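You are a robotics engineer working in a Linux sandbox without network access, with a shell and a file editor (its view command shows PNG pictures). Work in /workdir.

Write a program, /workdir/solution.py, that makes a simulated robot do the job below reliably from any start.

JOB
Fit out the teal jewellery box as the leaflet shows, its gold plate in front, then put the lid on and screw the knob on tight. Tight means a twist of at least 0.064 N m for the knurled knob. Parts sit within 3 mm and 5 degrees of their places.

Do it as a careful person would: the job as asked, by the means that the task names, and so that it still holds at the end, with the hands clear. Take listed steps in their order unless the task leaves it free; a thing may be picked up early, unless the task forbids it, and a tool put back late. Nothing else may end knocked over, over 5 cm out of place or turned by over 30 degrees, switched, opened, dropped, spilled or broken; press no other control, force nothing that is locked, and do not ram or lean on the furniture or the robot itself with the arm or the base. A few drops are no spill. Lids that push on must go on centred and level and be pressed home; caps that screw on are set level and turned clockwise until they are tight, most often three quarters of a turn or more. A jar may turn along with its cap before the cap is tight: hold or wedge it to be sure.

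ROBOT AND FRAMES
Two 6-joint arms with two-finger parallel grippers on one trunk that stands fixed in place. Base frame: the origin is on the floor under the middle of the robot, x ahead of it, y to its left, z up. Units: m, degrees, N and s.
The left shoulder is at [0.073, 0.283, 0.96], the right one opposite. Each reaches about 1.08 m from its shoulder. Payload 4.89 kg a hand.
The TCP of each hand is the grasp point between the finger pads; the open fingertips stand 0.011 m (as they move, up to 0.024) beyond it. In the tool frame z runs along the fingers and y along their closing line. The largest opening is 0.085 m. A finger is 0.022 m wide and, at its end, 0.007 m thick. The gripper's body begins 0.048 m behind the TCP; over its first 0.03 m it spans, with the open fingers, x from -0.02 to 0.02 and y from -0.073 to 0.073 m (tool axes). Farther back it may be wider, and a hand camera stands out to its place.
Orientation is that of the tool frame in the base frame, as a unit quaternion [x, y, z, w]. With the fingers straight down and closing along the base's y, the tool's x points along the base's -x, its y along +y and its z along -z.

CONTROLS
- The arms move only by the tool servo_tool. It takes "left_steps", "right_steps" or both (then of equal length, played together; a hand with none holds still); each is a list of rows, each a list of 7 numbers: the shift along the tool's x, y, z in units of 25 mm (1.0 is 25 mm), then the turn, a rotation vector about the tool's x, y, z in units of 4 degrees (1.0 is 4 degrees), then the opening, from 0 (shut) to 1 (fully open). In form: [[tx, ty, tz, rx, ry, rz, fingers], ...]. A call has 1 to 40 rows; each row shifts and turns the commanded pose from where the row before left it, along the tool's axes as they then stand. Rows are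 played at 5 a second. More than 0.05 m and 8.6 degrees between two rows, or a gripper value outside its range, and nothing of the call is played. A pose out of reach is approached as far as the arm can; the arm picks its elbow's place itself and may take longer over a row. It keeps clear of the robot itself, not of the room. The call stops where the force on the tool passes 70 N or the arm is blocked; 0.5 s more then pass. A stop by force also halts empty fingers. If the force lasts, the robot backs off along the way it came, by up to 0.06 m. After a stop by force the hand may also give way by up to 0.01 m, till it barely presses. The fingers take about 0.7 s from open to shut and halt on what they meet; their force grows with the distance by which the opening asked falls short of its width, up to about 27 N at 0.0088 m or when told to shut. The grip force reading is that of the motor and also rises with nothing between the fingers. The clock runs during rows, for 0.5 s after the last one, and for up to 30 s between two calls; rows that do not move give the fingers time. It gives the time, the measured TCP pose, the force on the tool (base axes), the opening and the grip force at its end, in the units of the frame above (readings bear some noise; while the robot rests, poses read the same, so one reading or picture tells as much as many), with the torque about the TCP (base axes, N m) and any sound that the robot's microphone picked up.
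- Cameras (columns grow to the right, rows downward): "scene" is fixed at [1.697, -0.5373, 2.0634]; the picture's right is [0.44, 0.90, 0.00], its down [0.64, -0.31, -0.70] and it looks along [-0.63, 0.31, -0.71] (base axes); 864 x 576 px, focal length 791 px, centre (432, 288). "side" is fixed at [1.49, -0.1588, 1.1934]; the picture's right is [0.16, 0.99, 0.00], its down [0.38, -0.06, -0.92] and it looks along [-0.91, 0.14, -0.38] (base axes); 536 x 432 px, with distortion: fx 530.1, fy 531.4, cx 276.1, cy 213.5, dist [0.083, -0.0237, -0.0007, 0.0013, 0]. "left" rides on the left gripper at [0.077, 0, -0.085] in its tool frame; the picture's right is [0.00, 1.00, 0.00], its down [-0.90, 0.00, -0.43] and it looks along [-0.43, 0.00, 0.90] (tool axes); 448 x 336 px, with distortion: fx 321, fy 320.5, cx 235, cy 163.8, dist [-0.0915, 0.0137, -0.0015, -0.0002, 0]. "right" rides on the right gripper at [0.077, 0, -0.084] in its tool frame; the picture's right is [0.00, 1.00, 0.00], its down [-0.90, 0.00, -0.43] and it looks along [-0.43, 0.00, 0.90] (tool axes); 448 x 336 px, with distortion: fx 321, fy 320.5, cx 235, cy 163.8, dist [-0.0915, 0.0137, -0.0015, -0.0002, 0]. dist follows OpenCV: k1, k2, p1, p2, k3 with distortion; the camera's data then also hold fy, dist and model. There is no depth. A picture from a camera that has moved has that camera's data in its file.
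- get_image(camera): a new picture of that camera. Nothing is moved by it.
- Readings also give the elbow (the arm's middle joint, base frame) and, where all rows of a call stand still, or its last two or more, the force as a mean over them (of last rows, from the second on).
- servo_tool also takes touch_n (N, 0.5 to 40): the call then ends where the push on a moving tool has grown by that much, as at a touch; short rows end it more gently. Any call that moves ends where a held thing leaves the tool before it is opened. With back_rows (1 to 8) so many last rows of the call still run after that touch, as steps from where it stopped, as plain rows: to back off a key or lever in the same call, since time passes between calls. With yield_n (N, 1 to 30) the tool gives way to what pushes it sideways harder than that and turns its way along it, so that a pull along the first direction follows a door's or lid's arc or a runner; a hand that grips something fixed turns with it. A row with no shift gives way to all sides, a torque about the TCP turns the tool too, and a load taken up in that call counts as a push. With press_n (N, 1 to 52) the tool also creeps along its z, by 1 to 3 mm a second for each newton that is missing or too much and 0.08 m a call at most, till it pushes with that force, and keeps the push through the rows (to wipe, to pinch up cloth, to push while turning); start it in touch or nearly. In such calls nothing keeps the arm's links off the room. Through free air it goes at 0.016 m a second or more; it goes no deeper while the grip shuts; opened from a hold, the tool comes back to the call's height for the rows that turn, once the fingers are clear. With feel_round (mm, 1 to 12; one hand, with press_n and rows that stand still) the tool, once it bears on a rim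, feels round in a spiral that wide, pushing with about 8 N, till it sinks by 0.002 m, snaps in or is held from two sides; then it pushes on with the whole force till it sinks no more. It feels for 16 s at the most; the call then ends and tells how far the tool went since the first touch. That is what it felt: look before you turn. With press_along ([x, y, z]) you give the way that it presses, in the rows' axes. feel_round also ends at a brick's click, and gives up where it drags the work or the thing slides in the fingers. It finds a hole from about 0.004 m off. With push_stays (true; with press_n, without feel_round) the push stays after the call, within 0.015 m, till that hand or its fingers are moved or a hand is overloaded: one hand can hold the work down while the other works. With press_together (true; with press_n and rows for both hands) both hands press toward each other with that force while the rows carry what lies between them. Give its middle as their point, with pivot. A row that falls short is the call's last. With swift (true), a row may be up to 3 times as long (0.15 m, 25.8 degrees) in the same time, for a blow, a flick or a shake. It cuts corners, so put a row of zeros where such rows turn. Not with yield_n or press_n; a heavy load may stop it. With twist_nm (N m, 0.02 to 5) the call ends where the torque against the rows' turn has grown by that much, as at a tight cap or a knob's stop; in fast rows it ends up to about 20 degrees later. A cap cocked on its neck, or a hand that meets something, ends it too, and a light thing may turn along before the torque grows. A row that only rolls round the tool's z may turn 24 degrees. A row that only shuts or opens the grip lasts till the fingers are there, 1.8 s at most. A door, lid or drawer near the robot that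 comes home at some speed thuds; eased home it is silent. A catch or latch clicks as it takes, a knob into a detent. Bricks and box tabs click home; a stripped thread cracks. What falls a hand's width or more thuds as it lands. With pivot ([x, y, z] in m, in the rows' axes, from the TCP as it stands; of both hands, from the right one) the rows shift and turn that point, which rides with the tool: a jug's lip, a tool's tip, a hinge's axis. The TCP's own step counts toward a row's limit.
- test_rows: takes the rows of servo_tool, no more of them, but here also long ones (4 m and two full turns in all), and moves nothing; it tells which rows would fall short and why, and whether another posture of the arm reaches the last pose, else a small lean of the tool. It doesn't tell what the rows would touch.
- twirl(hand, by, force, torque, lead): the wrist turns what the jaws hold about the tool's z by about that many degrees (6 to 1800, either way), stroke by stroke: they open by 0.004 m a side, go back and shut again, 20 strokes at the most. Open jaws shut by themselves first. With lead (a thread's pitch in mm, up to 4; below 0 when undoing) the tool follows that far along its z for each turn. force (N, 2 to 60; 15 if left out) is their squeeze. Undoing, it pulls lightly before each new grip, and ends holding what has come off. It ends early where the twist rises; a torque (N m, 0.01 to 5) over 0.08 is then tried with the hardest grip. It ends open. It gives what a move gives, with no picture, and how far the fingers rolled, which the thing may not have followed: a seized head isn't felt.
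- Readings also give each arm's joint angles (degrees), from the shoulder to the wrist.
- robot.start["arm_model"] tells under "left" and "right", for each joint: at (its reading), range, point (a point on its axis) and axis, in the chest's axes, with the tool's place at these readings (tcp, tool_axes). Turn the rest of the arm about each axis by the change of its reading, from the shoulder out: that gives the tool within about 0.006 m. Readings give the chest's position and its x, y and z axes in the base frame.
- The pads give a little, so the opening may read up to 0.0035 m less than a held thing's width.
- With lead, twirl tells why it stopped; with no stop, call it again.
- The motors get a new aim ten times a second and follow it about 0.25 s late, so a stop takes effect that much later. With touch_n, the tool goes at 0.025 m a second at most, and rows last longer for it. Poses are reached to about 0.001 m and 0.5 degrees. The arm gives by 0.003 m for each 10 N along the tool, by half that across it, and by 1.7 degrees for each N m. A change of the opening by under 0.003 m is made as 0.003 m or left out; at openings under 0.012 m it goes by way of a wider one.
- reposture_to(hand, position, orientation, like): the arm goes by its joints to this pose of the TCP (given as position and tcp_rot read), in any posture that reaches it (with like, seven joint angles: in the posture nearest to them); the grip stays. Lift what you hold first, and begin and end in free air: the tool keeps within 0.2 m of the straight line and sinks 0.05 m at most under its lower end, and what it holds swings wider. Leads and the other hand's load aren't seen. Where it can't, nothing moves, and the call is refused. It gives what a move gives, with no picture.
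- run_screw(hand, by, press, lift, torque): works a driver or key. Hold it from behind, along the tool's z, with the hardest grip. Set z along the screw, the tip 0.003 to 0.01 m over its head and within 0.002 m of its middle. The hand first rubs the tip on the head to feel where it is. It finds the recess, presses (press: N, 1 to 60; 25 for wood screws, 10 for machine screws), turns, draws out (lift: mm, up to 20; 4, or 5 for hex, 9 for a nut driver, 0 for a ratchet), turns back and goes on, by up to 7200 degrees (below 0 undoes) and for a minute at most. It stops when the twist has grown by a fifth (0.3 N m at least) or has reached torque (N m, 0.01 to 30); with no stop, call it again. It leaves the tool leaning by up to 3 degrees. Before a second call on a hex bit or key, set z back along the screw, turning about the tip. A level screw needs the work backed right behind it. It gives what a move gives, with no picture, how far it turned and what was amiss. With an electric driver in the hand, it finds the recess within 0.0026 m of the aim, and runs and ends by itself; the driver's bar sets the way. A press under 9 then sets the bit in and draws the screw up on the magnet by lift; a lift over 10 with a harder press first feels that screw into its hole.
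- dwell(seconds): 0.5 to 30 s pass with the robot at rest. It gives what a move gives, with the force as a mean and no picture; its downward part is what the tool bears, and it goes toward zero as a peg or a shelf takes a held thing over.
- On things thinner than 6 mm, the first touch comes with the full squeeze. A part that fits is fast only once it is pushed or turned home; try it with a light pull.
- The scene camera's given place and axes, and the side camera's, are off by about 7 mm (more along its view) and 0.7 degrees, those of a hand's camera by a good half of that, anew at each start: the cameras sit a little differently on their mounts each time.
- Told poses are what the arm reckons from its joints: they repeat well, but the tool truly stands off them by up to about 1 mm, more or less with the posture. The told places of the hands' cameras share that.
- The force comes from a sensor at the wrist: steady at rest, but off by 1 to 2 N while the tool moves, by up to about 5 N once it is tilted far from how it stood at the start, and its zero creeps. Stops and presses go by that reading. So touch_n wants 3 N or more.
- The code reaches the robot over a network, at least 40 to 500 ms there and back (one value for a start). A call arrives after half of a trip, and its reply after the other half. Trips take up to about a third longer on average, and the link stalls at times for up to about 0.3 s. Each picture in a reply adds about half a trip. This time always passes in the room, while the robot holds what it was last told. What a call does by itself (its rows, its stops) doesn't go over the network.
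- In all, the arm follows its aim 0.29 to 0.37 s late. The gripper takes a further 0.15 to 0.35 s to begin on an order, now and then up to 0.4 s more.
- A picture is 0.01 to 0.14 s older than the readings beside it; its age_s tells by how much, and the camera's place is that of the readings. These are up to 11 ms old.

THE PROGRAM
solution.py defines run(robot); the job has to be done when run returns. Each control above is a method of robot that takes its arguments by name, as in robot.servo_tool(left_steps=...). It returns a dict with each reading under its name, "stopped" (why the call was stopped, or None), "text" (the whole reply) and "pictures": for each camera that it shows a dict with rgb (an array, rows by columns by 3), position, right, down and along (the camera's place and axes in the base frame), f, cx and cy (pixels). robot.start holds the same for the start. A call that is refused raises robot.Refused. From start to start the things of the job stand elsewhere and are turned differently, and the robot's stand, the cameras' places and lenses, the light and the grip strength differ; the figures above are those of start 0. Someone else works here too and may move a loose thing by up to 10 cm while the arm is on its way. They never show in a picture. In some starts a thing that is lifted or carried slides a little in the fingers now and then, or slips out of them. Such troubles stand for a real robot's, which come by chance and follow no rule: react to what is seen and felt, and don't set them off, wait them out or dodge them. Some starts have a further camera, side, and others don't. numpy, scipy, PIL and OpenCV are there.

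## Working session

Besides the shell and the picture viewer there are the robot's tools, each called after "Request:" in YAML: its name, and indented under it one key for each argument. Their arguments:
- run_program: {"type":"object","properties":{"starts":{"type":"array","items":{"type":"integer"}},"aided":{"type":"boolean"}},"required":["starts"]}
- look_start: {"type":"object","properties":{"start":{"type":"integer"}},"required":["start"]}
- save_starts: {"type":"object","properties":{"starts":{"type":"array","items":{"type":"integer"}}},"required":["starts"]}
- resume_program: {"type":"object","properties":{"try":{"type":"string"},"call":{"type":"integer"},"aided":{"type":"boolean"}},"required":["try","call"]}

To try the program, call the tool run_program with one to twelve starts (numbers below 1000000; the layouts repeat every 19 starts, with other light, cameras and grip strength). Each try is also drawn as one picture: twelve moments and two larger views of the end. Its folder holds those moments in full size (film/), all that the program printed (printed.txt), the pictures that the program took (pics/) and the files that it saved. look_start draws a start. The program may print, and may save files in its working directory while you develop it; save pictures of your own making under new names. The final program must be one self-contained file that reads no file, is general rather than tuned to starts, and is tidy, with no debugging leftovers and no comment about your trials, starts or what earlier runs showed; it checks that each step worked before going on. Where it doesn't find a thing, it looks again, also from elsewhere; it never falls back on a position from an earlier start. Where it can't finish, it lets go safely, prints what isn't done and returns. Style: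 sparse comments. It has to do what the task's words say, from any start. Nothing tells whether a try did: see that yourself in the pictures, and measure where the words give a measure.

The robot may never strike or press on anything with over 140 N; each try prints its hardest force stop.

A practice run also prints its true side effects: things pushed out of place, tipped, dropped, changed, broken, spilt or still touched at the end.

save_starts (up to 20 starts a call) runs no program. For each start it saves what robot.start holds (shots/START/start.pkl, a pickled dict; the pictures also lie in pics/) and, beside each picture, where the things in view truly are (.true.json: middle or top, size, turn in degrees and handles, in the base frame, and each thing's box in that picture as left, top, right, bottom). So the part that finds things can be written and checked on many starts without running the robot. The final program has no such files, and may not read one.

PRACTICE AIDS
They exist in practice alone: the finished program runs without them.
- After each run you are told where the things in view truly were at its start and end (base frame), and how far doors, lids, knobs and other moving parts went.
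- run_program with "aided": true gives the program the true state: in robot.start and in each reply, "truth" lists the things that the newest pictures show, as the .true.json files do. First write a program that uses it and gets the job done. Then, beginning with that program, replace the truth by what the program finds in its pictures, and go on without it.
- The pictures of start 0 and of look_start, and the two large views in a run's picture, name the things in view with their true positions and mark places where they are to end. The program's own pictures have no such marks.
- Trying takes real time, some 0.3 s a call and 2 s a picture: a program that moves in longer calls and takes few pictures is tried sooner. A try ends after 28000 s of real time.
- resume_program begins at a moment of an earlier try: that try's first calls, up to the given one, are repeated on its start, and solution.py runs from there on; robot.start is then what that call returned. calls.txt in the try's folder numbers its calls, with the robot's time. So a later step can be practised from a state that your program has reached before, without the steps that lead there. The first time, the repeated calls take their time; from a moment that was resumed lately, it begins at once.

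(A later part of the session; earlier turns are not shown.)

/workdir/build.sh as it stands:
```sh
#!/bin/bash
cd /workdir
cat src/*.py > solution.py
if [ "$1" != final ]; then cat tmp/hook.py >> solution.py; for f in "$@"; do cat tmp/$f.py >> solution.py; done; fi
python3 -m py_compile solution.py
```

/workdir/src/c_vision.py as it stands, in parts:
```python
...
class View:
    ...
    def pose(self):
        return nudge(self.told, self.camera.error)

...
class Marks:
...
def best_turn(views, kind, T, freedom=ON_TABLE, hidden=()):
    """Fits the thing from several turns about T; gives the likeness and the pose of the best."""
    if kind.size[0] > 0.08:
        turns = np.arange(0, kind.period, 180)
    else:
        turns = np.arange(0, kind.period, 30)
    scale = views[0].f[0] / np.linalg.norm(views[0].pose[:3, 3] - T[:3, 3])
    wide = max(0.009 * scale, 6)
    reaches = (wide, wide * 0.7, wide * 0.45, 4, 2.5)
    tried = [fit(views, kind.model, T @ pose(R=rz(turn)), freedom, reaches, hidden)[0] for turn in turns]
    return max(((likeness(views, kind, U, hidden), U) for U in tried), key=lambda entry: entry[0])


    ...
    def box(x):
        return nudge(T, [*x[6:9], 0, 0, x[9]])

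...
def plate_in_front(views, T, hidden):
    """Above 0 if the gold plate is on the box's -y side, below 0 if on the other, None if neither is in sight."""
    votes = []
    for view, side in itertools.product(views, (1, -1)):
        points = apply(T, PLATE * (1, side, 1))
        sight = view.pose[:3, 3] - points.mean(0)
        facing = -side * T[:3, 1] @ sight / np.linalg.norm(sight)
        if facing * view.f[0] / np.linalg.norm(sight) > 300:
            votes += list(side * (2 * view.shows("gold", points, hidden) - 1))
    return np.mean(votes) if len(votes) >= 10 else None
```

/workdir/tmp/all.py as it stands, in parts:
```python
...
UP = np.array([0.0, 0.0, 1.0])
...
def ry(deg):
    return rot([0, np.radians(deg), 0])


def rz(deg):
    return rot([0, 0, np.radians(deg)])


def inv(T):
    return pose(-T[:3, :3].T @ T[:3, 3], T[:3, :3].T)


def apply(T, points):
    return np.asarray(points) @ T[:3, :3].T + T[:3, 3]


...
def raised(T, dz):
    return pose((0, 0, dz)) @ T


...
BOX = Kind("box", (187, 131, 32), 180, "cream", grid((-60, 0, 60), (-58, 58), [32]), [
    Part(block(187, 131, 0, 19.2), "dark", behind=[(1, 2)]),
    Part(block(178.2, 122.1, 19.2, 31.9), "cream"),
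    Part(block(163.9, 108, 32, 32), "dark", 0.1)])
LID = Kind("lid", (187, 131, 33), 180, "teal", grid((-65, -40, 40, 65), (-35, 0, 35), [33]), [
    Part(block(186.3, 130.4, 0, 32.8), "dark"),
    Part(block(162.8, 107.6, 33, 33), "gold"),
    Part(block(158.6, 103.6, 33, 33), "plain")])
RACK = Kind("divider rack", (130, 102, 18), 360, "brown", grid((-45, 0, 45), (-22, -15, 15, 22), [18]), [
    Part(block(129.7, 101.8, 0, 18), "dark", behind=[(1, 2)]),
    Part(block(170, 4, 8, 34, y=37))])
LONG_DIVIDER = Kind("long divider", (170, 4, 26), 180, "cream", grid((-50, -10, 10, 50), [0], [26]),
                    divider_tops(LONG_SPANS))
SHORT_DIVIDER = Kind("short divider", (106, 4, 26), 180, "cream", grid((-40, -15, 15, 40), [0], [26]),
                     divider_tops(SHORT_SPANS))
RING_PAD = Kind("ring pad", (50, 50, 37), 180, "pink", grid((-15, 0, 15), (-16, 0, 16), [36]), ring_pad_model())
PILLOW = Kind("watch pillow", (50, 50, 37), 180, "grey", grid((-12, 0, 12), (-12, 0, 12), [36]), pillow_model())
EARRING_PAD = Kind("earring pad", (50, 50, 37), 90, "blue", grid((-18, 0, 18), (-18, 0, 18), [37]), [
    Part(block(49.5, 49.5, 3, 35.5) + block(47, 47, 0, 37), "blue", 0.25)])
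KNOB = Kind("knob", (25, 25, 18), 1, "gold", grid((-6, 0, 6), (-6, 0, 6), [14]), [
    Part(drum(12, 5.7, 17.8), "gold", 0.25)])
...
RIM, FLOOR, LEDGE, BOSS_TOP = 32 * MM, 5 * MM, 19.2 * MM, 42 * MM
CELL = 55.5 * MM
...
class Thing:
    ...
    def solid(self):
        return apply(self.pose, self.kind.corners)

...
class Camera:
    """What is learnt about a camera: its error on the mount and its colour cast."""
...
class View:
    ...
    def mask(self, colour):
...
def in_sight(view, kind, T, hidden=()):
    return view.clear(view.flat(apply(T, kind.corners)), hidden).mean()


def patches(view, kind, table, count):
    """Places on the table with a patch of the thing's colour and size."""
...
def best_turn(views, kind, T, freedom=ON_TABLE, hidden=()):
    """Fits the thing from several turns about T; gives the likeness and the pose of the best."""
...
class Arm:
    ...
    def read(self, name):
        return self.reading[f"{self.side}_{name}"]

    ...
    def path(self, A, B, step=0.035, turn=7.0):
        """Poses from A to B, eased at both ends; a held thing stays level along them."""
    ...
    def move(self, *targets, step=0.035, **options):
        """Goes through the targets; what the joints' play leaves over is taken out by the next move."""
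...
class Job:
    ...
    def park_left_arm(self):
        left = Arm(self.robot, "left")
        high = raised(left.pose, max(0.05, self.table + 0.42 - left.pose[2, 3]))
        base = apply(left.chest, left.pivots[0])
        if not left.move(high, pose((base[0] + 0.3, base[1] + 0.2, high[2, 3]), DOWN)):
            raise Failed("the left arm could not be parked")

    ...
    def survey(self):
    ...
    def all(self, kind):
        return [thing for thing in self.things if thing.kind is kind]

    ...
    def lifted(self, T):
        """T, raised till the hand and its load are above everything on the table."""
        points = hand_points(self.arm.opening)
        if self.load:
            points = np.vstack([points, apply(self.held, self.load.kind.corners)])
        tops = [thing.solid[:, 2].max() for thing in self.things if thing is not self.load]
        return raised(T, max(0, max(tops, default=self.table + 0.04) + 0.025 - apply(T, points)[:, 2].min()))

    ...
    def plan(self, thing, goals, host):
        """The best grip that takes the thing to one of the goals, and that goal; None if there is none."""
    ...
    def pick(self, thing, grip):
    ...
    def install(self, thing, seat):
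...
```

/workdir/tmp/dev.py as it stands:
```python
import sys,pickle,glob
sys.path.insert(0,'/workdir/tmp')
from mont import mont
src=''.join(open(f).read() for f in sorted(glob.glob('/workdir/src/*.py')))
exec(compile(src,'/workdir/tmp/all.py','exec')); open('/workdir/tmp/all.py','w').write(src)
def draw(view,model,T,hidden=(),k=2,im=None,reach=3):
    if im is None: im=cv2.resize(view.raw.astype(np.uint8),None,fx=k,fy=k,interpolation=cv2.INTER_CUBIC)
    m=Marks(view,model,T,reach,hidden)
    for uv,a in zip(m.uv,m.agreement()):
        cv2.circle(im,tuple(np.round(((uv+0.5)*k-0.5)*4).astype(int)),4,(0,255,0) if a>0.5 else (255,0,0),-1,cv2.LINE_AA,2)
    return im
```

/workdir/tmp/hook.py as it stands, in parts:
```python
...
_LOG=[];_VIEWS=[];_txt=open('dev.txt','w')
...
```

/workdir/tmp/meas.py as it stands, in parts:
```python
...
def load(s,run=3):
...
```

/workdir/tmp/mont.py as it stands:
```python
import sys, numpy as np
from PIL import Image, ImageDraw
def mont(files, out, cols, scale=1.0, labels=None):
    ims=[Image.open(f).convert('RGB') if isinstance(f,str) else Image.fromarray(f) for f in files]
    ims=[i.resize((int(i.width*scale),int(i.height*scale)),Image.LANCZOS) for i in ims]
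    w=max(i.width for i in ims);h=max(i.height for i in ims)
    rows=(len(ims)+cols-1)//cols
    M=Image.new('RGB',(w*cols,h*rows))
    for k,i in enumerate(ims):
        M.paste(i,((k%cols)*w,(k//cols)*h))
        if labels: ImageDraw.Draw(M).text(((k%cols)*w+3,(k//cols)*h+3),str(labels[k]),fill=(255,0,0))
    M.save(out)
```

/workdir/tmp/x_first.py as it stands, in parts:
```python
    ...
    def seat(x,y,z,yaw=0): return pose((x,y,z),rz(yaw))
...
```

View /workdir/tmp/a.png

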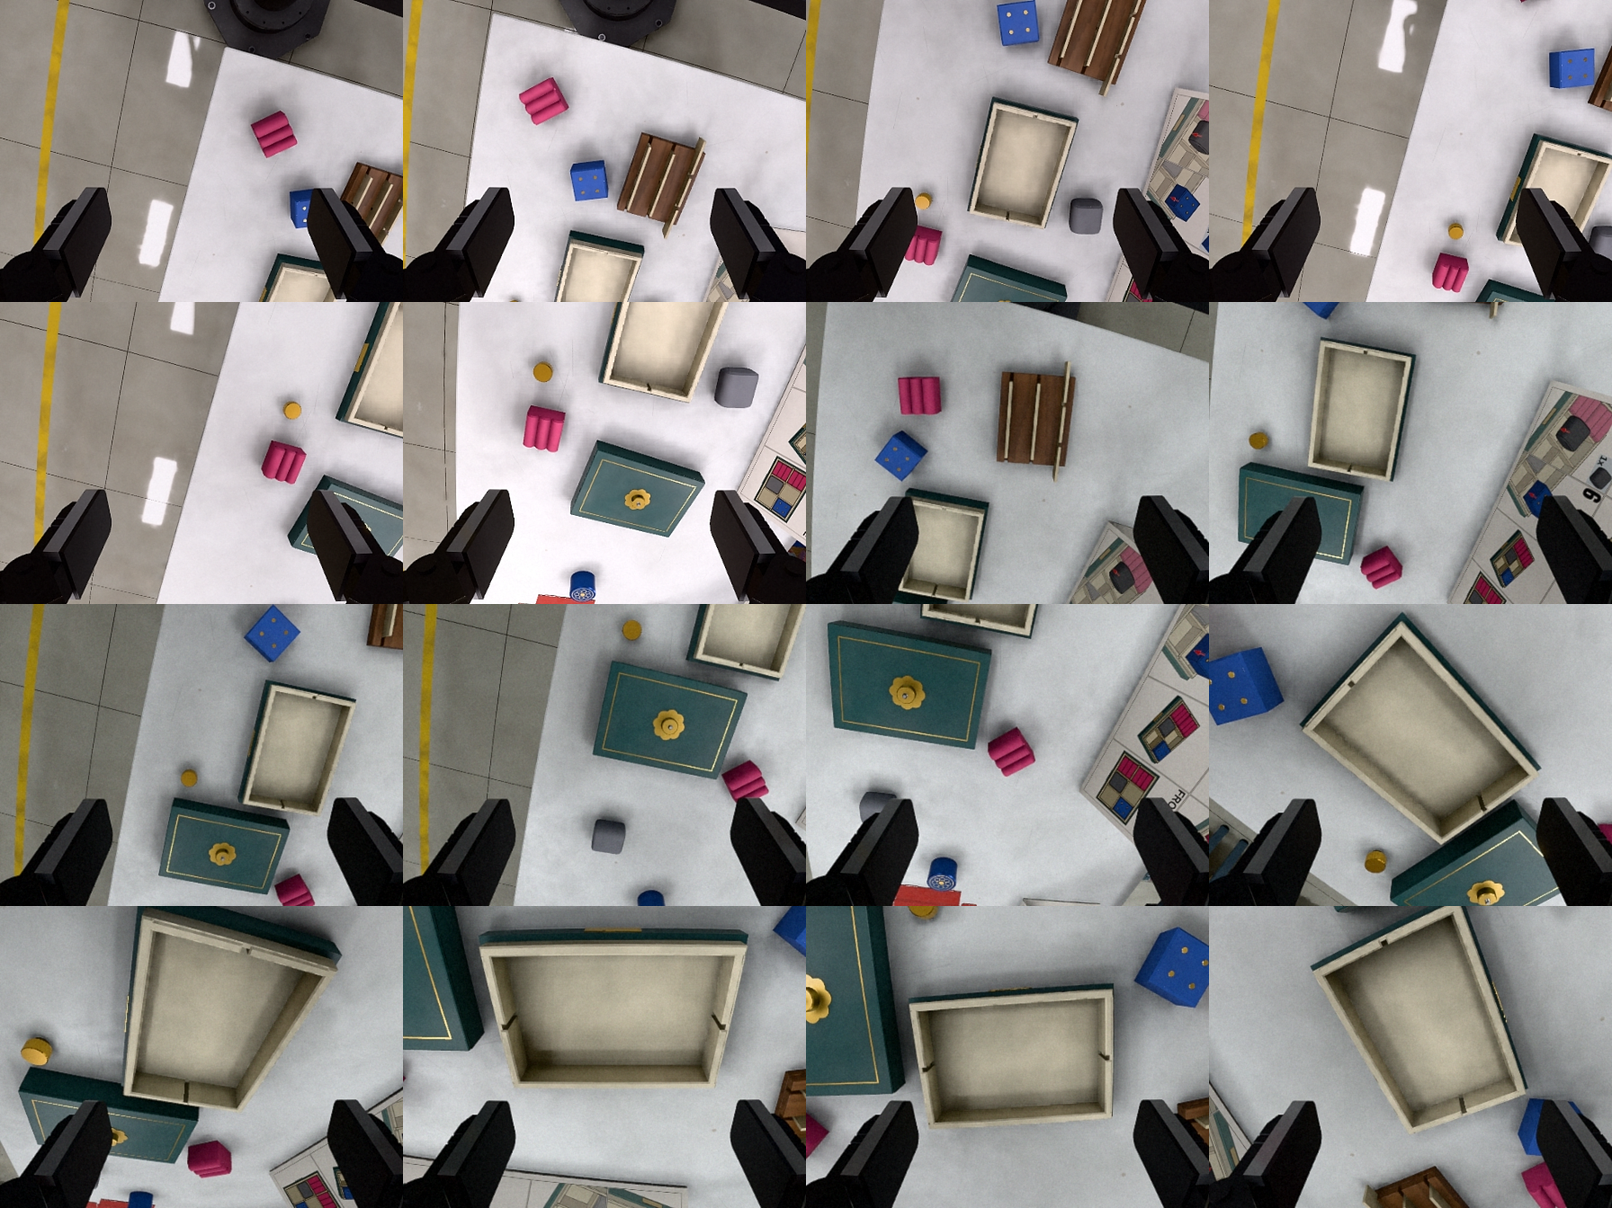

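```bash
cd /workdir && sed -n 52,66p runs/019_start10/dev.txt | cut -c1-200; cat > tmp/replay.py <<'EOF'
exec(open('/workdir/tmp/dev.py').read())
def note(*a): print(*a)
def _fmt(T): return '(%.1f %.1f %.1f | %s)'%(*(T[:3,3]*1000),' '.join('%.1f'%v for v in Rotation.from_matrix(T[:3,:3]).as_euler('xyz',degrees=True)))
class Replay:
    class Refused(Exception): pass
    def __init__(s,run):
        s.start,s.log=pickle.load(open(f'/workdir/runs/{run}/log.pkl','rb'));s.i=0
    def __getattr__(s,k):
        def g(**a):
            kk,aa,o=s.log[s.i];s.i+=1
            assert kk==k,(s.i,kk,k)
            return o
        return g
EOF
python3 - <<'EOF'
exec(open('/workdir/tmp/replay.py').read())
r=Replay('019_start13');j=Job(r);j.park_left_arm()
g=Job.gather
def gather(self,views,kind):
    if kind is LID:
        for v in views:
            for T in patches(v,kind,self.table,4):
                s,U=best_turn([v],kind,T);print(_fmt(T),round(s,2),_fmt(U),in_sight(v,kind,U))
            print('--')
        mont([draw(views[5],LID.model,U),(views[5].mask('teal')*255).astype(np.uint8)],'tmp/a.png',2)
    return g(self,views,kind)
Job.gather=gather
j.survey()
EOF
```

```text
#38 t=84.3 r servo n=2  [0.6178, 0.069, 0.816] F [-0.4, 0.6, 0.8] M [-0.09, -0.05, -0.01] w 0.0041 33.4 
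      T long divider 1 [0.63, 0.072, 0.793] 17.0 tilt 3 in tool [-11.  -1.  24.]
#39 t=86.2 r servo n=6 {'touch_n': 10.0} [0.6183, 0.0695, 0.8117] F [2.6, 0.6, 6.4] M [-0.24, 0.33, 0.07] w 0.0041 32.5 
      T long divider 1 [0.63, 0.073, 0.789] 17.0 tilt 3 in tool [-11.  -0.  23.]
    dip True (2.6 0.2 30.7 | -0.1 -2.8 0.2) [2.6 0.6 6.4]
#40 t=88.2 r servo n=6  [0.6158, 0.0684, 0.8089] F [4.4, 1.0, 6.1] M [-0.12, 0.31, 0.04] w 0.0041 33.2 
      T teal jewellery box 1 [0.625, 0.072, 0.756] -164.0 tilt 0 in tool [-7.  1. 53.]
      T long divider 1 [0.627, 0.072, 0.786] 16.0 tilt 1 in tool [-10.   0.  24.]
    slide True (-0.1 -0.2 27.9 | -0.1 -2.8 -0.3) [4.4 1.  6.1]
#41 t=89.4 r servo n=3 {'touch_n': 5.0} [0.6154, 0.0688, 0.8072] F [0.0, 0.4, 0.6] M [-0.04, 0.02, -0.01] w 0.0041 32.7 stopped in row 3 (right hand): the force on the tool changed by as much as was a
      T long divider 1 [0.626, 0.072, 0.784] 16.0 tilt 0 in tool [-10.   0.  24.]
    level False (-1.1 0.4 26.0 | 0.1 -1.7 -0.3) [0.  0.4 0.6]
#42 t=90.9 r servo n=13 {'touch_n': 6.0} [0.6153, 0.0689, 0.8069] F [0.5, 0.1, -0.2] M [-0.01, 0.08, 0.01] w 0.0041 32.6 stopped in row 4 (right hand): the force on the tool changed by as much as was 
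    lower False (-1.2 0.5 25.7 | 0.1 -1.7 -0.3) [ 0.5  0.1 -0.2]
#43 t=92.8 r servo n=2  [0.6154, 0.069, 0.807] F [0.3, -0.3, -0.1] M [0.04, 0.05, 0.01] w 0.0108 0.1 
--
--
(913.1 173.4 738.6 | 0.0 0.0 75.0) 0.12 (913.3 178.9 738.5 | 0.0 0.0 83.1) 0.625
--
--
--
(930.1 179.0 738.6 | 0.0 0.0 82.5) 0.38 (929.8 176.8 738.6 | 0.0 0.0 83.2) 1.0
--
```

```bash
cd /workdir && python3 - <<'EOF'
s=open('src/c_vision.py').read()
s=s.replace("wide = max(0.009 * scale, 6)","wide = max((0.018 if kind.size[0] > 0.08 else 0.009) * scale, 6)")
s=s.replace("np.linalg.norm(sight) > 300:","np.linalg.norm(sight) > 200:")
open('src/c_vision.py','w').write(s)
EOF
cat > tmp/x_data.py <<'EOF'
NAMES={LID:'teal box lid',KNOB:'knurled knob'}
_S=[]
def _dev(robot):
    job=Job(robot);job.park_left_arm();job.survey();arm=job.arm
    job.fence = max(thing.solid[:, 1].max() for thing in job.things) + 0.035
    rng=np.random.default_rng(int(job.box.pose[0,3]*1e6))
    def truths(kind):
        o=robot.get_image(camera='scene')
        return [t for t in o['truth'] if t['name']==NAMES.get(kind,kind.name)]
    def drop(thing,seat,f,tilt=0):
        note('=====',thing.kind.name)
        seats=[seat@pose(R=rz(t)) for t in range(0,360,max(thing.kind.period,90))]
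        grip,goal=job.plan(thing,[job.box.pose@S for S in seats],job.box)
        try: job.pick(thing,grip)
        except Mishap as e: note('MISHAP',e);job.load=None;arm.move(raised(arm.aim,0.08));return
        A=arm.aim;B=job.lifted(goal@inv(job.held))
        B=pose(B[:3,3]+np.append(rng.normal(0,0.012,2),0),B[:3,:3])
        ps=arm.path(A,B,0.02);k=max(1,int(f*len(ps)))
        E=ps[k-1]
        if tilt:
            E=raised(E,0.01)@pose(R=ry(tilt)); arm.move(E)
        else: arm.move(E)
        p=apply(arm.pose@job.held,UP*thing.kind.size[2]/2)
        arm.grip(0.085);job.load=None
        arm.move(raised(arm.aim,0.07))
        views=[];p[2]=job.table+0.02
        def look(p,yaw):
            v=job.look(p,0.27,yaw)
            if v is None: return []
            o=_LOG[-1][2];views.append((o['pictures']['right'],v.blind))
            return [t for t in o['truth'] if t['name']==NAMES.get(thing.kind,thing.kind.name)]
        c=look(p,-100)
        others=[apply(o.pose,UP*o.kind.size[2]/2) for o in job.all(thing.kind) if o is not thing]
        pickt=lambda c:[t for t in c if all(np.linalg.norm(k-t['centre'])>0.012 for k in others)]
        t=pickt(c)
        if t: p[:2]=np.array(t[0]['centre'][:2])+rng.normal(0,0.012,2)
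        for yaw in (-10,80,170): t=pickt(look(p,yaw)) or t
        note('SAMPLE',t)
        _S.append(dict(kind=thing.kind.name,views=views,error=job.camera.error,white=job.camera.white,table=job.table,spot=p,truth=t,fence=job.fence,
            things=[(o.kind.name,o.pose,getattr(o,'rough',False)) for o in job.things if o is not thing]))
        _pk.dump(_S,open('samples.pkl','wb'))
        if t: thing.pose=pose(np.array(t[0]['centre'])-UP*thing.kind.size[2]/2,rz(t[0].get('yaw',0)))
        thing.rough=True
        print(thing.kind.name,[(x['centre'][2],x.get('tilt')) for x in t],end='; ')
    places = [(LONG_DIVIDER, 0, 0, 0), (SHORT_DIVIDER, -0.5, 0, 90), (SHORT_DIVIDER, 0.5, 0, 90),
              (RING_PAD, -1, 0.5, 0), (RING_PAD, -1, -0.5, 0), (PILLOW, 0, -0.5, 0), (EARRING_PAD, 1, 0.5, 0)]
    seats=[pose((x*CELL,y*CELL,FLOOR),rz(t)) for k,x,y,t in places]
    ts=[]
    for k,*_ in places: ts.append(next(t for t in job.all(k) if t not in ts))
    lid,knob=job.all(LID)[0],job.all(KNOB)[0]
    mode=SCRIPT(job)
    U=rng.uniform
    if mode=='A':
        drop(ts[1],seats[1],U(0.1,0.25));drop(ts[0],seats[0],U(0.7,0.95));drop(ts[2],seats[2],U(0.4,0.6))
        drop(knob,pose(UP*0.06),0.2,50)
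        for i in (3,5,6): drop(ts[i],seats[i],0.15,rng.choice([-50,50]))
    if mode=='B':
        drop(ts[0],seats[0],U(0.1,0.3));drop(ts[1],seats[1],U(0.85,1.0));drop(ts[2],seats[2],U(0.5,0.7))
        for i in (3,5,6): drop(ts[i],seats[i],U(0.6,0.8),0)
        drop(knob,pose(UP*0.06),0.5,0)
    if mode=='C':
        job.install(ts[0],seats[0]);drop(ts[1],seats[1],U(0.8,1.0));drop(ts[2],seats[2],U(0.2,0.4))
        drop(lid,pose(UP*LEDGE),U(0.3,0.6));drop(knob,pose(UP*0.06),U(0.8,1.0),0)
    if mode=='D':
        for i in range(3): job.install(ts[i],seats[i])
        for i in (3,6,5,4): drop(ts[i],seats[i],U(0.75,1.0),0)
        drop(knob,pose(UP*0.06),0.3,-50)
        drop(lid,pose(UP*LEDGE),U(0.5,0.7))
def SCRIPT(job):
    p=job.box.pose[:2,3]
    table={'A':[(0.648,0.017),(0.616,0.037)],'B':[(0.602,0.058),(0.62,0.015)],'C':[(0.666,0.125),(0.628,0.073)],'D':[(0.614,0.106),(0.668,0.023)]}
    return min((np.linalg.norm(p-q),k) for k,v in table.items() for q in v)[1]
EOF
./build.sh x_data
```

```text
(no output)
```

Request:
run_program:
  starts: [4,5,7,3,12,11,10,8]
  aided: true

```text
start 4: the program ran to its end; ended at 212 s after 92 calls; force stops 0; side effects: none; picture: runs/020_start4/film.png
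truly, at the start (base frame, m): teal jewellery box middle [0.648, 0.017, 0.756], turned -91.0 degrees; long divider middle [0.41, 0.083, 0.761], turned 23.0 degrees; short divider middle [0.439, 0.015, 0.761], turned 23.0 degrees; short divider middle [0.424, 0.049, 0.761], turned 23.0 degrees; ring pad middle [0.515, -0.207, 0.758], turned 23.0 degrees; ring pad middle [0.82, -0.206, 0.758], turned 145.0 degrees; watch pillow middle [0.907, -0.112, 0.758], turned -27.0 degrees; earring pad middle [0.708, -0.193, 0.758], turned -106.0 degrees; teal box lid middle [0.825, 0.034, 0.763], turned -87.0 degrees; knurled knob middle [0.798, -0.102, 0.749], turned 100.0 degrees; leaflet middle [0.67, 0.306, 0.873], turned 0.0 degrees; divider rack middle [0.424, 0.049, 0.749], turned 23.0 degrees
truly, at the end (base frame, m): teal jewellery box middle [0.648, 0.017, 0.756], turned -91.0 degrees; long divider middle [0.614, 0.035, 0.785], turned 75.0 degrees; short divider middle [0.459, 0.015, 0.771], turned 21.0 degrees; short divider middle [0.537, 0.021, 0.769], turned 11.0 degrees; ring pad middle [0.515, -0.207, 0.758], turned 23.0 degrees; ring pad middle [0.82, -0.206, 0.758], turned 145.0 degrees; watch pillow middle [0.907, -0.112, 0.758], turned -27.0 degrees; earring pad middle [0.708, -0.193, 0.758], turned -106.0 degrees; teal box lid middle [0.825, 0.034, 0.763], turned -87.0 degrees; knurled knob middle [0.785, -0.118, 0.749], turned 19.0 degrees; divider rack middle [0.425, 0.048, 0.749], turned 23.0 degrees; leaflet middle [0.67, 0.306, 0.873], turned 0.0 degrees
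short divider [(0.771, 0)]; long divider [(0.785, 0)]; short divider [(0.769, 18)]; Traceback (most recent call last):
  File "solution.py", line 1107, in run
    try: _dev(r) if '_dev' in globals() else _run(r)
         ~~~~^^^
  File "solution.py", line 1166, in _dev
    drop(knob,pose(UP*0.06),0.2,50)
    ~~~~^^^^^^^^^^^^^^^^^^^^^^^^^^^
  File "solution.py", line 1143, in drop
    c=look(p,-100)
  File "solution.py", line 1139, in look
    v=job.look(p,0.27,yaw)
  File "solution.py", line 732, in look
    self.travel(T)
    ~~~~~~~~~~~^^^
  File "solution.py", line 816, in travel
    raise Mishap("the arm was stopped on its way")
<run_path>.Mishap: the arm was stopped on its way

start 5: the program ran to its end; ended at 361 s after 156 calls; force stops 0; side effects: none; picture: runs/020_start5/film.png
truly, at the start (base frame, m): teal jewellery box middle [0.602, 0.058, 0.756], turned 78.0 degrees; long divider middle [0.409, 0.236, 0.761], turned 9.0 degrees; short divider middle [0.42, 0.163, 0.761], turned 9.0 degrees; short divider middle [0.414, 0.199, 0.761], turned 9.0 degrees; ring pad middle [0.664, -0.118, 0.758], turned -105.0 degrees; ring pad middle [0.931, -0.104, 0.758], turned -107.0 degrees; watch pillow middle [0.628, 0.214, 0.758], turned 167.0 degrees; earring pad middle [0.427, 0.057, 0.758], turned 121.0 degrees; teal box lid middle [0.867, 0.082, 0.763], turned -165.0 degrees; knurled knob middle [0.757, -0.085, 0.749], turned 55.0 degrees; leaflet middle [0.707, 0.39, 0.873], turned 3.0 degrees; divider rack middle [0.414, 0.199, 0.749], turned 9.0 degrees
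truly, at the end (base frame, m): teal jewellery box middle [0.602, 0.058, 0.756], turned 78.0 degrees; long divider middle [0.433, 0.226, 0.76], turned 11.0 degrees; short divider middle [0.579, 0.025, 0.762], turned -9.0 degrees; short divider middle [0.512, 0.141, 0.77], turned -2.0 degrees; ring pad middle [0.664, -0.118, 0.758], turned -105.0 degrees; ring pad middle [0.69, -0.03, 0.758], turned -97.0 degrees; watch pillow middle [0.631, 0.104, 0.773], turned -143.0 degrees; earring pad middle [0.569, 0.097, 0.783], turned 86.0 degrees; teal box lid middle [0.867, 0.082, 0.763], turned -165.0 degrees; knurled knob middle [0.689, -0.027, 0.79], turned 49.0 degrees; leaflet middle [0.707, 0.39, 0.873], turned 3.0 degrees; divider rack middle [0.414, 0.198, 0.749], turned 8.0 degrees
truly, parts that move: red gift tray left inner wall turns from 90 (shut) to 0 (open) degrees: 0 at the start, 0 to 0 on the way, 0 at the end; red gift tray left wall top turns from 90 (shut) to 0 (open) degrees: 0 at the start, 0 to 0 on the way, 0 at the end; red gift tray left outer wall turns from 90 (shut) to 0 (open) degrees: 0 at the start, 0 to 0 on the way, 0 at the end
long divider [(0.76, 90)]; short divider [(0.762, 91)]; short divider [(0.77, 20)]; ring pad [(0.758, 0)]; watch pillow [(0.773, 31)]; earring pad [(0.783, 46)]; knob [(0.79, 90)];

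start 7: the program ran to its end; ended at 271 s after 123 calls; force stops 0; side effects: none; picture: runs/020_start7/film.png
truly, at the start (base frame, m): teal jewellery box middle [0.666, 0.125, 0.756], turned 110.0 degrees; long divider middle [0.442, 0.197, 0.761], turned 9.0 degrees; short divider middle [0.453, 0.124, 0.761], turned 9.0 degrees; short divider middle [0.447, 0.161, 0.761], turned 9.0 degrees; ring pad middle [0.417, -0.09, 0.758], turned 159.0 degrees; ring pad middle [0.925, -0.059, 0.758], turned 161.0 degrees; watch pillow middle [0.757, -0.038, 0.758], turned 16.0 degrees; earring pad middle [0.535, -0.089, 0.758], turned 103.0 degrees; teal box lid middle [0.939, 0.085, 0.763], turned -20.0 degrees; knurled knob middle [0.788, -0.101, 0.749], turned -145.0 degrees; leaflet middle [0.736, 0.393, 0.873], turned -2.0 degrees; divider rack middle [0.447, 0.161, 0.749], turned 9.0 degrees
truly, at the end (base frame, m): teal jewellery box middle [0.667, 0.124, 0.756], turned 110.0 degrees; long divider middle [0.667, 0.124, 0.758], turned 110.0 degrees; short divider middle [0.651, 0.084, 0.774], turned 15.0 degrees; short divider middle [0.464, 0.176, 0.76], turned 8.0 degrees; ring pad middle [0.417, -0.09, 0.758], turned 159.0 degrees; ring pad middle [0.925, -0.059, 0.758], turned 161.0 degrees; watch pillow middle [0.757, -0.038, 0.758], turned 16.0 degrees; earring pad middle [0.535, -0.089, 0.758], turned 103.0 degrees; teal box lid middle [0.858, 0.118, 0.763], turned 38.0 degrees; knurled knob middle [0.648, 0.125, 0.754], turned -160.0 degrees; leaflet middle [0.736, 0.393, 0.873], turned -2.0 degrees; divider rack middle [0.447, 0.161, 0.749], turned 9.0 degrees
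truly, parts that move: red gift tray left inner wall turns from 90 (shut) to 0 (open) degrees: 0 at the start, 0 to 0 on the way, 0 at the end; red gift tray left wall top turns from 90 (shut) to 0 (open) degrees: 0 at the start, 0 to 0 on the way, 0 at the end; red gift tray left outer wall turns from 90 (shut) to 0 (open) degrees: 0 at the start, 0 to 0 on the way, 0 at the end; red gift tray left back ear turns from 90 (shut) to 0 (open) degrees: 0 at the start, 0 to 0 on the way, 0 at the end
short divider [(0.785, 1)]; short divider [(0.76, 90)]; lid [(0.763, 0)]; knob [(0.754, 180)];

start 3: the program ran to its end; ended at 461 s after 210 calls; force stops 0; side effects: none; picture: runs/020_start3/film.png
truly, at the start (base frame, m): teal jewellery box middle [0.614, 0.106, 0.756], turned 7.0 degrees; long divider middle [0.401, 0.205, 0.761], turned -29.0 degrees; short divider middle [0.365, 0.141, 0.761], turned -29.0 degrees; short divider middle [0.383, 0.173, 0.761], turned -29.0 degrees; ring pad middle [0.376, -0.095, 0.758], turned -76.0 degrees; ring pad middle [0.947, -0.041, 0.758], turned 103.0 degrees; watch pillow middle [0.78, -0.118, 0.758], turned 100.0 degrees; earring pad middle [0.686, -0.108, 0.758], turned 44.0 degrees; teal box lid middle [0.87, 0.153, 0.763], turned 158.0 degrees; knurled knob middle [0.655, -0.036, 0.749], turned 45.0 degrees; leaflet middle [0.614, 0.395, 0.873], turned 0.0 degrees; divider rack middle [0.383, 0.173, 0.749], turned -29.0 degrees
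truly, at the end (base frame, m): teal jewellery box middle [0.613, 0.104, 0.756], turned 7.0 degrees; long divider middle [0.614, 0.104, 0.758], turned -173.0 degrees; short divider middle [0.586, 0.101, 0.758], turned -87.0 degrees; short divider middle [0.641, 0.108, 0.758], turned -83.0 degrees; ring pad middle [0.557, 0.129, 0.786], turned -9.0 degrees; ring pad middle [0.563, 0.067, 0.788], turned 174.0 degrees; watch pillow middle [0.607, -0.033, 0.758], turned -42.0 degrees; earring pad middle [0.672, 0.084, 0.787], turned 88.0 degrees; teal box lid middle [0.72, 0.114, 0.789], turned 176.0 degrees; knurled knob middle [0.68, -0.019, 0.749], turned 101.0 degrees; leaflet middle [0.614, 0.395, 0.873], turned 0.0 degrees; divider rack middle [0.384, 0.174, 0.749], turned -29.0 degrees; blue sweet tin middle [1.155, 0.09, 0.76], turned 0.0 degrees
truly, parts that move: red gift tray left inner wall turns from 90 (shut) to 0 (open) degrees: 0 at the start, 0 to 0 on the way, 0 at the end; red gift tray left wall top turns from 90 (shut) to 0 (open) degrees: 0 at the start, 0 to 0 on the way, 0 at the end; red gift tray left front ear turns from 90 (shut) to 0 (open) degrees: 0 at the start, 0 to 0 on the way, 0 at the end; red gift tray left outer wall turns from 90 (shut) to 0 (open) degrees: 0 at the start, 0 to 0 on the way, 0 at the end; red gift tray left back ear turns from 90 (shut) to 0 (open) degrees: 0 at the start, 0 to 0 on the way, 0 at the end
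ring pad [(0.786, 46)]; earring pad [(0.787, 15)]; watch pillow [(0.758, 179)]; ring pad [(0.788, 49)]; knob [(0.749, 180)]; lid [(0.789, 16)];

start 12: the program ran to its end; ended at 310 s after 145 calls; force stops 0; side effects: none; picture: runs/020_start12/film.png
truly, at the start (base frame, m): teal jewellery box middle [0.616, 0.037, 0.756], turned -158.0 degrees; long divider middle [0.371, 0.102, 0.761], turned -18.0 degrees; short divider middle [0.348, 0.032, 0.761], turned -18.0 degrees; short divider middle [0.359, 0.067, 0.761], turned -18.0 degrees; ring pad middle [0.384, -0.183, 0.758], turned -139.0 degrees; ring pad middle [0.963, -0.106, 0.758], turned 83.0 degrees; watch pillow middle [0.572, -0.165, 0.758], turned -89.0 degrees; earring pad middle [0.342, -0.066, 0.758], turned 8.0 degrees; teal box lid middle [0.848, 0.04, 0.763], turned 4.0 degrees; knurled knob middle [0.659, -0.2, 0.749], turned -112.0 degrees; leaflet middle [0.632, 0.271, 0.873], turned 3.0 degrees; divider rack middle [0.359, 0.067, 0.749], turned -18.0 degrees
truly, at the end (base frame, m): teal jewellery box middle [0.616, 0.037, 0.756], turned -158.0 degrees; long divider middle [0.575, 0.034, 0.776], turned 16.0 degrees; short divider middle [0.373, 0.029, 0.771], turned -4.0 degrees; short divider middle [0.47, 0.035, 0.763], turned -143.0 degrees; ring pad middle [0.42, -0.196, 0.758], turned -151.0 degrees; ring pad middle [0.963, -0.106, 0.758], turned 83.0 degrees; watch pillow middle [0.579, -0.181, 0.758], turned -70.0 degrees; earring pad middle [0.359, -0.026, 0.758], turned 2.0 degrees; teal box lid middle [0.848, 0.04, 0.763], turned 4.0 degrees; knurled knob middle [0.711, -0.19, 0.749], turned -106.0 degrees; divider rack middle [0.358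, 0.063, 0.749], turned -18.0 degrees; leaflet middle [0.632, 0.271, 0.873], turned 3.0 degrees
short divider [(0.771, 0)]; long divider [(0.776, 12)]; short divider [(0.763, 11)]; ring pad [(0.758, 0)]; watch pillow [(0.758, 1)]; earring pad [(0.758, 0)];

start 11: the program ran to its end; ended at 145 s after 61 calls; force stops 0; side effects: none; picture: runs/020_start11/film.png
truly, at the start (base frame, m): teal jewellery box middle [0.62, 0.015, 0.756], turned 4.0 degrees; long divider middle [0.366, 0.144, 0.761], turned 10.0 degrees; short divider middle [0.38, 0.072, 0.761], turned 10.0 degrees; short divider middle [0.373, 0.108, 0.761], turned 10.0 degrees; ring pad middle [0.378, -0.058, 0.758], turned -166.0 degrees; ring pad middle [0.868, 0.103, 0.758], turned -45.0 degrees; watch pillow middle [1.015, -0.08, 0.758], turned 94.0 degrees; earring pad middle [0.473, -0.07, 0.758], turned -27.0 degrees; teal box lid middle [0.805, -0.047, 0.763], turned -88.0 degrees; knurled knob middle [0.7, -0.128, 0.749], turned 141.0 degrees; leaflet middle [0.722, 0.348, 0.873], turned -5.0 degrees; divider rack middle [0.373, 0.108, 0.749], turned 10.0 degrees
truly, at the end (base frame, m): teal jewellery box middle [0.62, 0.015, 0.756], turned 4.0 degrees; long divider middle [0.384, 0.136, 0.771], turned 10.0 degrees; short divider middle [0.595, 0.015, 0.771], turned 91.0 degrees; short divider middle [0.373, 0.108, 0.761], turned 10.0 degrees; ring pad middle [0.378, -0.058, 0.758], turned -166.0 degrees; ring pad middle [0.868, 0.103, 0.758], turned -45.0 degrees; watch pillow middle [1.015, -0.08, 0.758], turned 94.0 degrees; earring pad middle [0.473, -0.07, 0.758], turned -27.0 degrees; teal box lid middle [0.805, -0.047, 0.763], turned -88.0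 degrees; knurled knob middle [0.7, -0.128, 0.749], turned 141.0 degrees; divider rack middle [0.373, 0.108, 0.749], turned 10.0 degrees; leaflet middle [0.722, 0.348, 0.873], turned -5.0 degrees
long divider [(0.771, 0)]; short divider [(0.771, 15)]; Traceback (most recent call last):
  File "solution.py", line 1107, in run
    try: _dev(r) if '_dev' in globals() else _run(r)
         ~~~~^^^
  File "solution.py", line 1169, in _dev
    drop(ts[0],seats[0],U(0.1,0.3));drop(ts[1],seats[1],U(0.85,1.0));drop(ts[2],seats[2],U(0.5,0.7))
                                                                     ~~~~^^^^^^^^^^^^^^^^^^^^^^^^^^^
  File "solution.py", line 1124, in drop
    grip,goal=job.plan(thing,[job.box.pose@S for S in seats],job.box)
    ^^^^^^^^^
TypeError: cannot unpack non-iterable NoneType object

start 10: the program ran to its end; ended at 208 s after 97 calls; force stops 0; side effects: none; picture: runs/020_start10/film.png
truly, at the start (base frame, m): teal jewellery box middle [0.628, 0.073, 0.756], turned -164.0 degrees; long divider middle [0.385, 0.156, 0.761], turned 6.0 degrees; short divider middle [0.393, 0.083, 0.761], turned 6.0 degrees; short divider middle [0.389, 0.119, 0.761], turned 6.0 degrees; ring pad middle [0.402, -0.082, 0.758], turned 93.0 degrees; ring pad middle [0.628, -0.13, 0.758], turned 154.0 degrees; watch pillow middle [0.871, -0.097, 0.758], turned -140.0 degrees; earring pad middle [0.49, -0.074, 0.758], turned -109.0 degrees; teal box lid middle [0.896, 0.064, 0.763], turned -20.0 degrees; knurled knob middle [0.622, -0.061, 0.749], turned 111.0 degrees; leaflet middle [0.733, 0.323, 0.873], turned 11.0 degrees; divider rack middle [0.389, 0.119, 0.749], turned 6.0 degrees
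truly, at the end (base frame, m): teal jewellery box middle [0.626, 0.072, 0.756], turned -164.0 degrees; long divider middle [0.626, 0.072, 0.758], turned 16.0 degrees; short divider middle [0.643, 0.086, 0.784], turned 104.0 degrees; short divider middle [0.461, 0.089, 0.759], turned 41.0 degrees; ring pad middle [0.402, -0.082, 0.758], turned 93.0 degrees; ring pad middle [0.628, -0.13, 0.758], turned 154.0 degrees; watch pillow middle [0.871, -0.097, 0.758], turned -140.0 degrees; earring pad middle [0.49, -0.074, 0.758], turned -109.0 degrees; teal box lid middle [0.797, 0.062, 0.763], turned -73.0 degrees; knurled knob middle [0.622, -0.061, 0.749], turned 111.0 degrees; leaflet middle [0.733, 0.323, 0.873], turned 11.0 degrees; blue sweet tin middle [1.155, 0.04, 0.76], turned 0.0 degrees; divider rack middle [0.389, 0.117, 0.749], turned 6.0 degrees
truly, parts that move: red gift tray left inner wall turns from 90 (shut) to 0 (open) degrees: 0 at the start, 0 to 0 on the way, 0 at the end; red gift tray left wall top turns from 90 (shut) to 0 (open) degrees: 0 at the start, 0 to 0 on the way, 0 at the end; red gift tray left back ear turns from 90 (shut) to 0 (open) degrees: 0 at the start, 0 to 0 on the way, 0 at the end; red gift tray left outer wall turns from 90 (shut) to 0 (open) degrees: 0 at the start, 0 to 0 on the way, 0 at the end
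short divider [(0.784, 1)]; short divider [(0.759, 100)]; Traceback (most recent call last):
  File "solution.py", line 1107, in run
    try: _dev(r) if '_dev' in globals() else _run(r)
         ~~~~^^^
  File "solution.py", line 1174, in _dev
    drop(lid,pose(UP*LEDGE),U(0.3,0.6));drop(knob,pose(UP*0.06),U(0.8,1.0),0)
    ~~~~^^^^^^^^^^^^^^^^^^^^^^^^^^^^^^^
  File "solution.py", line 1143, in drop
    c=look(p,-100)
  File "solution.py", line 1139, in look
    v=job.look(p,0.27,yaw)
  File "solution.py", line 732, in look
    self.travel(T)
    ~~~~~~~~~~~^^^
  File "solution.py", line 816, in travel
    raise Mishap("the arm was stopped on its way")
<run_path>.Mishap: the arm was stopped on its way

start 8: the program ran to its end; ended at 319 s after 133 calls; force stops 0; side effects: none; picture: runs/020_start8/film.png
truly, at the start (base frame, m): teal jewellery box middle [0.668, 0.023, 0.756], turned 3.0 degrees; long divider middle [0.47, -0.037, 0.761], turned -18.0 degrees; short divider middle [0.448, -0.108, 0.761], turned -18.0 degrees; short divider middle [0.459, -0.073, 0.761], turned -18.0 degrees; ring pad middle [0.354, 0.049, 0.758], turned 116.0 degrees; ring pad middle [0.689, -0.115, 0.758], turned 60.0 degrees; watch pillow middle [0.905, -0.126, 0.758], turned -126.0 degrees; earring pad middle [0.515, -0.201, 0.758], turned 162.0 degrees; teal box lid middle [0.915, 0.061, 0.763], turned -180.0 degrees; knurled knob middle [0.831, -0.05, 0.749], turned -39.0 degrees; leaflet middle [0.623, 0.243, 0.873], turned 1.0 degrees; divider rack middle [0.459, -0.073, 0.749], turned -18.0 degrees
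truly, at the end (base frame, m): teal jewellery box middle [0.667, 0.022, 0.756], turned 3.0 degrees; long divider middle [0.668, 0.022, 0.758], turned 3.0 degrees; short divider middle [0.64, 0.021, 0.758], turned 93.0 degrees; short divider middle [0.696, 0.024, 0.758], turned 93.0 degrees; ring pad middle [0.542, 0.04, 0.767], turned 167.0 degrees; ring pad middle [0.689, -0.115, 0.758], turned 60.0 degrees; watch pillow middle [0.905, -0.126, 0.758], turned -126.0 degrees; earring pad middle [0.703, 0.023, 0.789], turned -180.0 degrees; teal box lid middle [0.915, 0.061, 0.763], turned -180.0 degrees; knurled knob middle [0.831, -0.05, 0.749], turned -39.0 degrees; leaflet middle [0.623, 0.243, 0.873], turned 1.0 degrees; divider rack middle [0.46, -0.069, 0.749], turned -18.0 degrees
ring pad [(0.767, 25)]; earring pad [(0.789, 0)]; Traceback (most recent call last):
  File "solution.py", line 1107, in run
    try: _dev(r) if '_dev' in globals() else _run(r)
         ~~~~^^^
  File "solution.py", line 1177, in _dev
    for i in (3,6,5,4): drop(ts[i],seats[i],U(0.75,1.0),0)
                        ~~~~^^^^^^^^^^^^^^^^^^^^^^^^^^^^^^
  File "solution.py", line 1124, in drop
    grip,goal=job.plan(thing,[job.box.pose@S for S in seats],job.box)
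    ^^^^^^^^^
TypeError: cannot unpack non-iterable NoneType object
```

```bash
cd /workdir && cat > tmp/samples.py <<'EOF'
exec(open('/workdir/tmp/replay.py').read())
KINDS={k.name:k for k in (BOX,LID,RACK,LONG_DIVIDER,SHORT_DIVIDER,RING_PAD,PILLOW,EARRING_PAD,KNOB)}
SAMPLES=[]
for f in sorted(glob.glob('/workdir/runs/*/samples.pkl')):
    for i,s in enumerate(pickle.load(open(f,'rb'))):
        s['id']=f.split('/')[-2]+'.%d'%i;SAMPLES.append(s)
def load(s):
    cam=Camera();cam.error=s['error'];cam.white=s['white']
    views=[View(p,cam,b) for p,b in s['views']]
    things=[Thing(KINDS[n],T) for n,T,r in s['things']]
    for t,(n,T,r) in zip(things,s['things']): t.rough=r
    return KINDS[s['kind']],views,things
EOF
python3 - <<'EOF'
exec(open('/workdir/tmp/samples.py').read())
D=[s for s in SAMPLES if 'divider' in s['kind']];O=[s for s in SAMPLES if 'divider' not in s['kind']]
print(len(D),len(O))
mont([s['views'][k][0]['rgb'] for s in D for k in (1,)],'tmp/a.png',5,0.85,[s['id'] for s in D for k in (1,)])
mont([s['views'][k][0]['rgb'][40:260,90:380] for s in O for k in (2,)],'tmp/b.png',6,1,[s['id']+' %s'%[t.get('tilt') for t in s['truth']] for s in O for k in (1,)])
EOF
```

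```text
15 17
```

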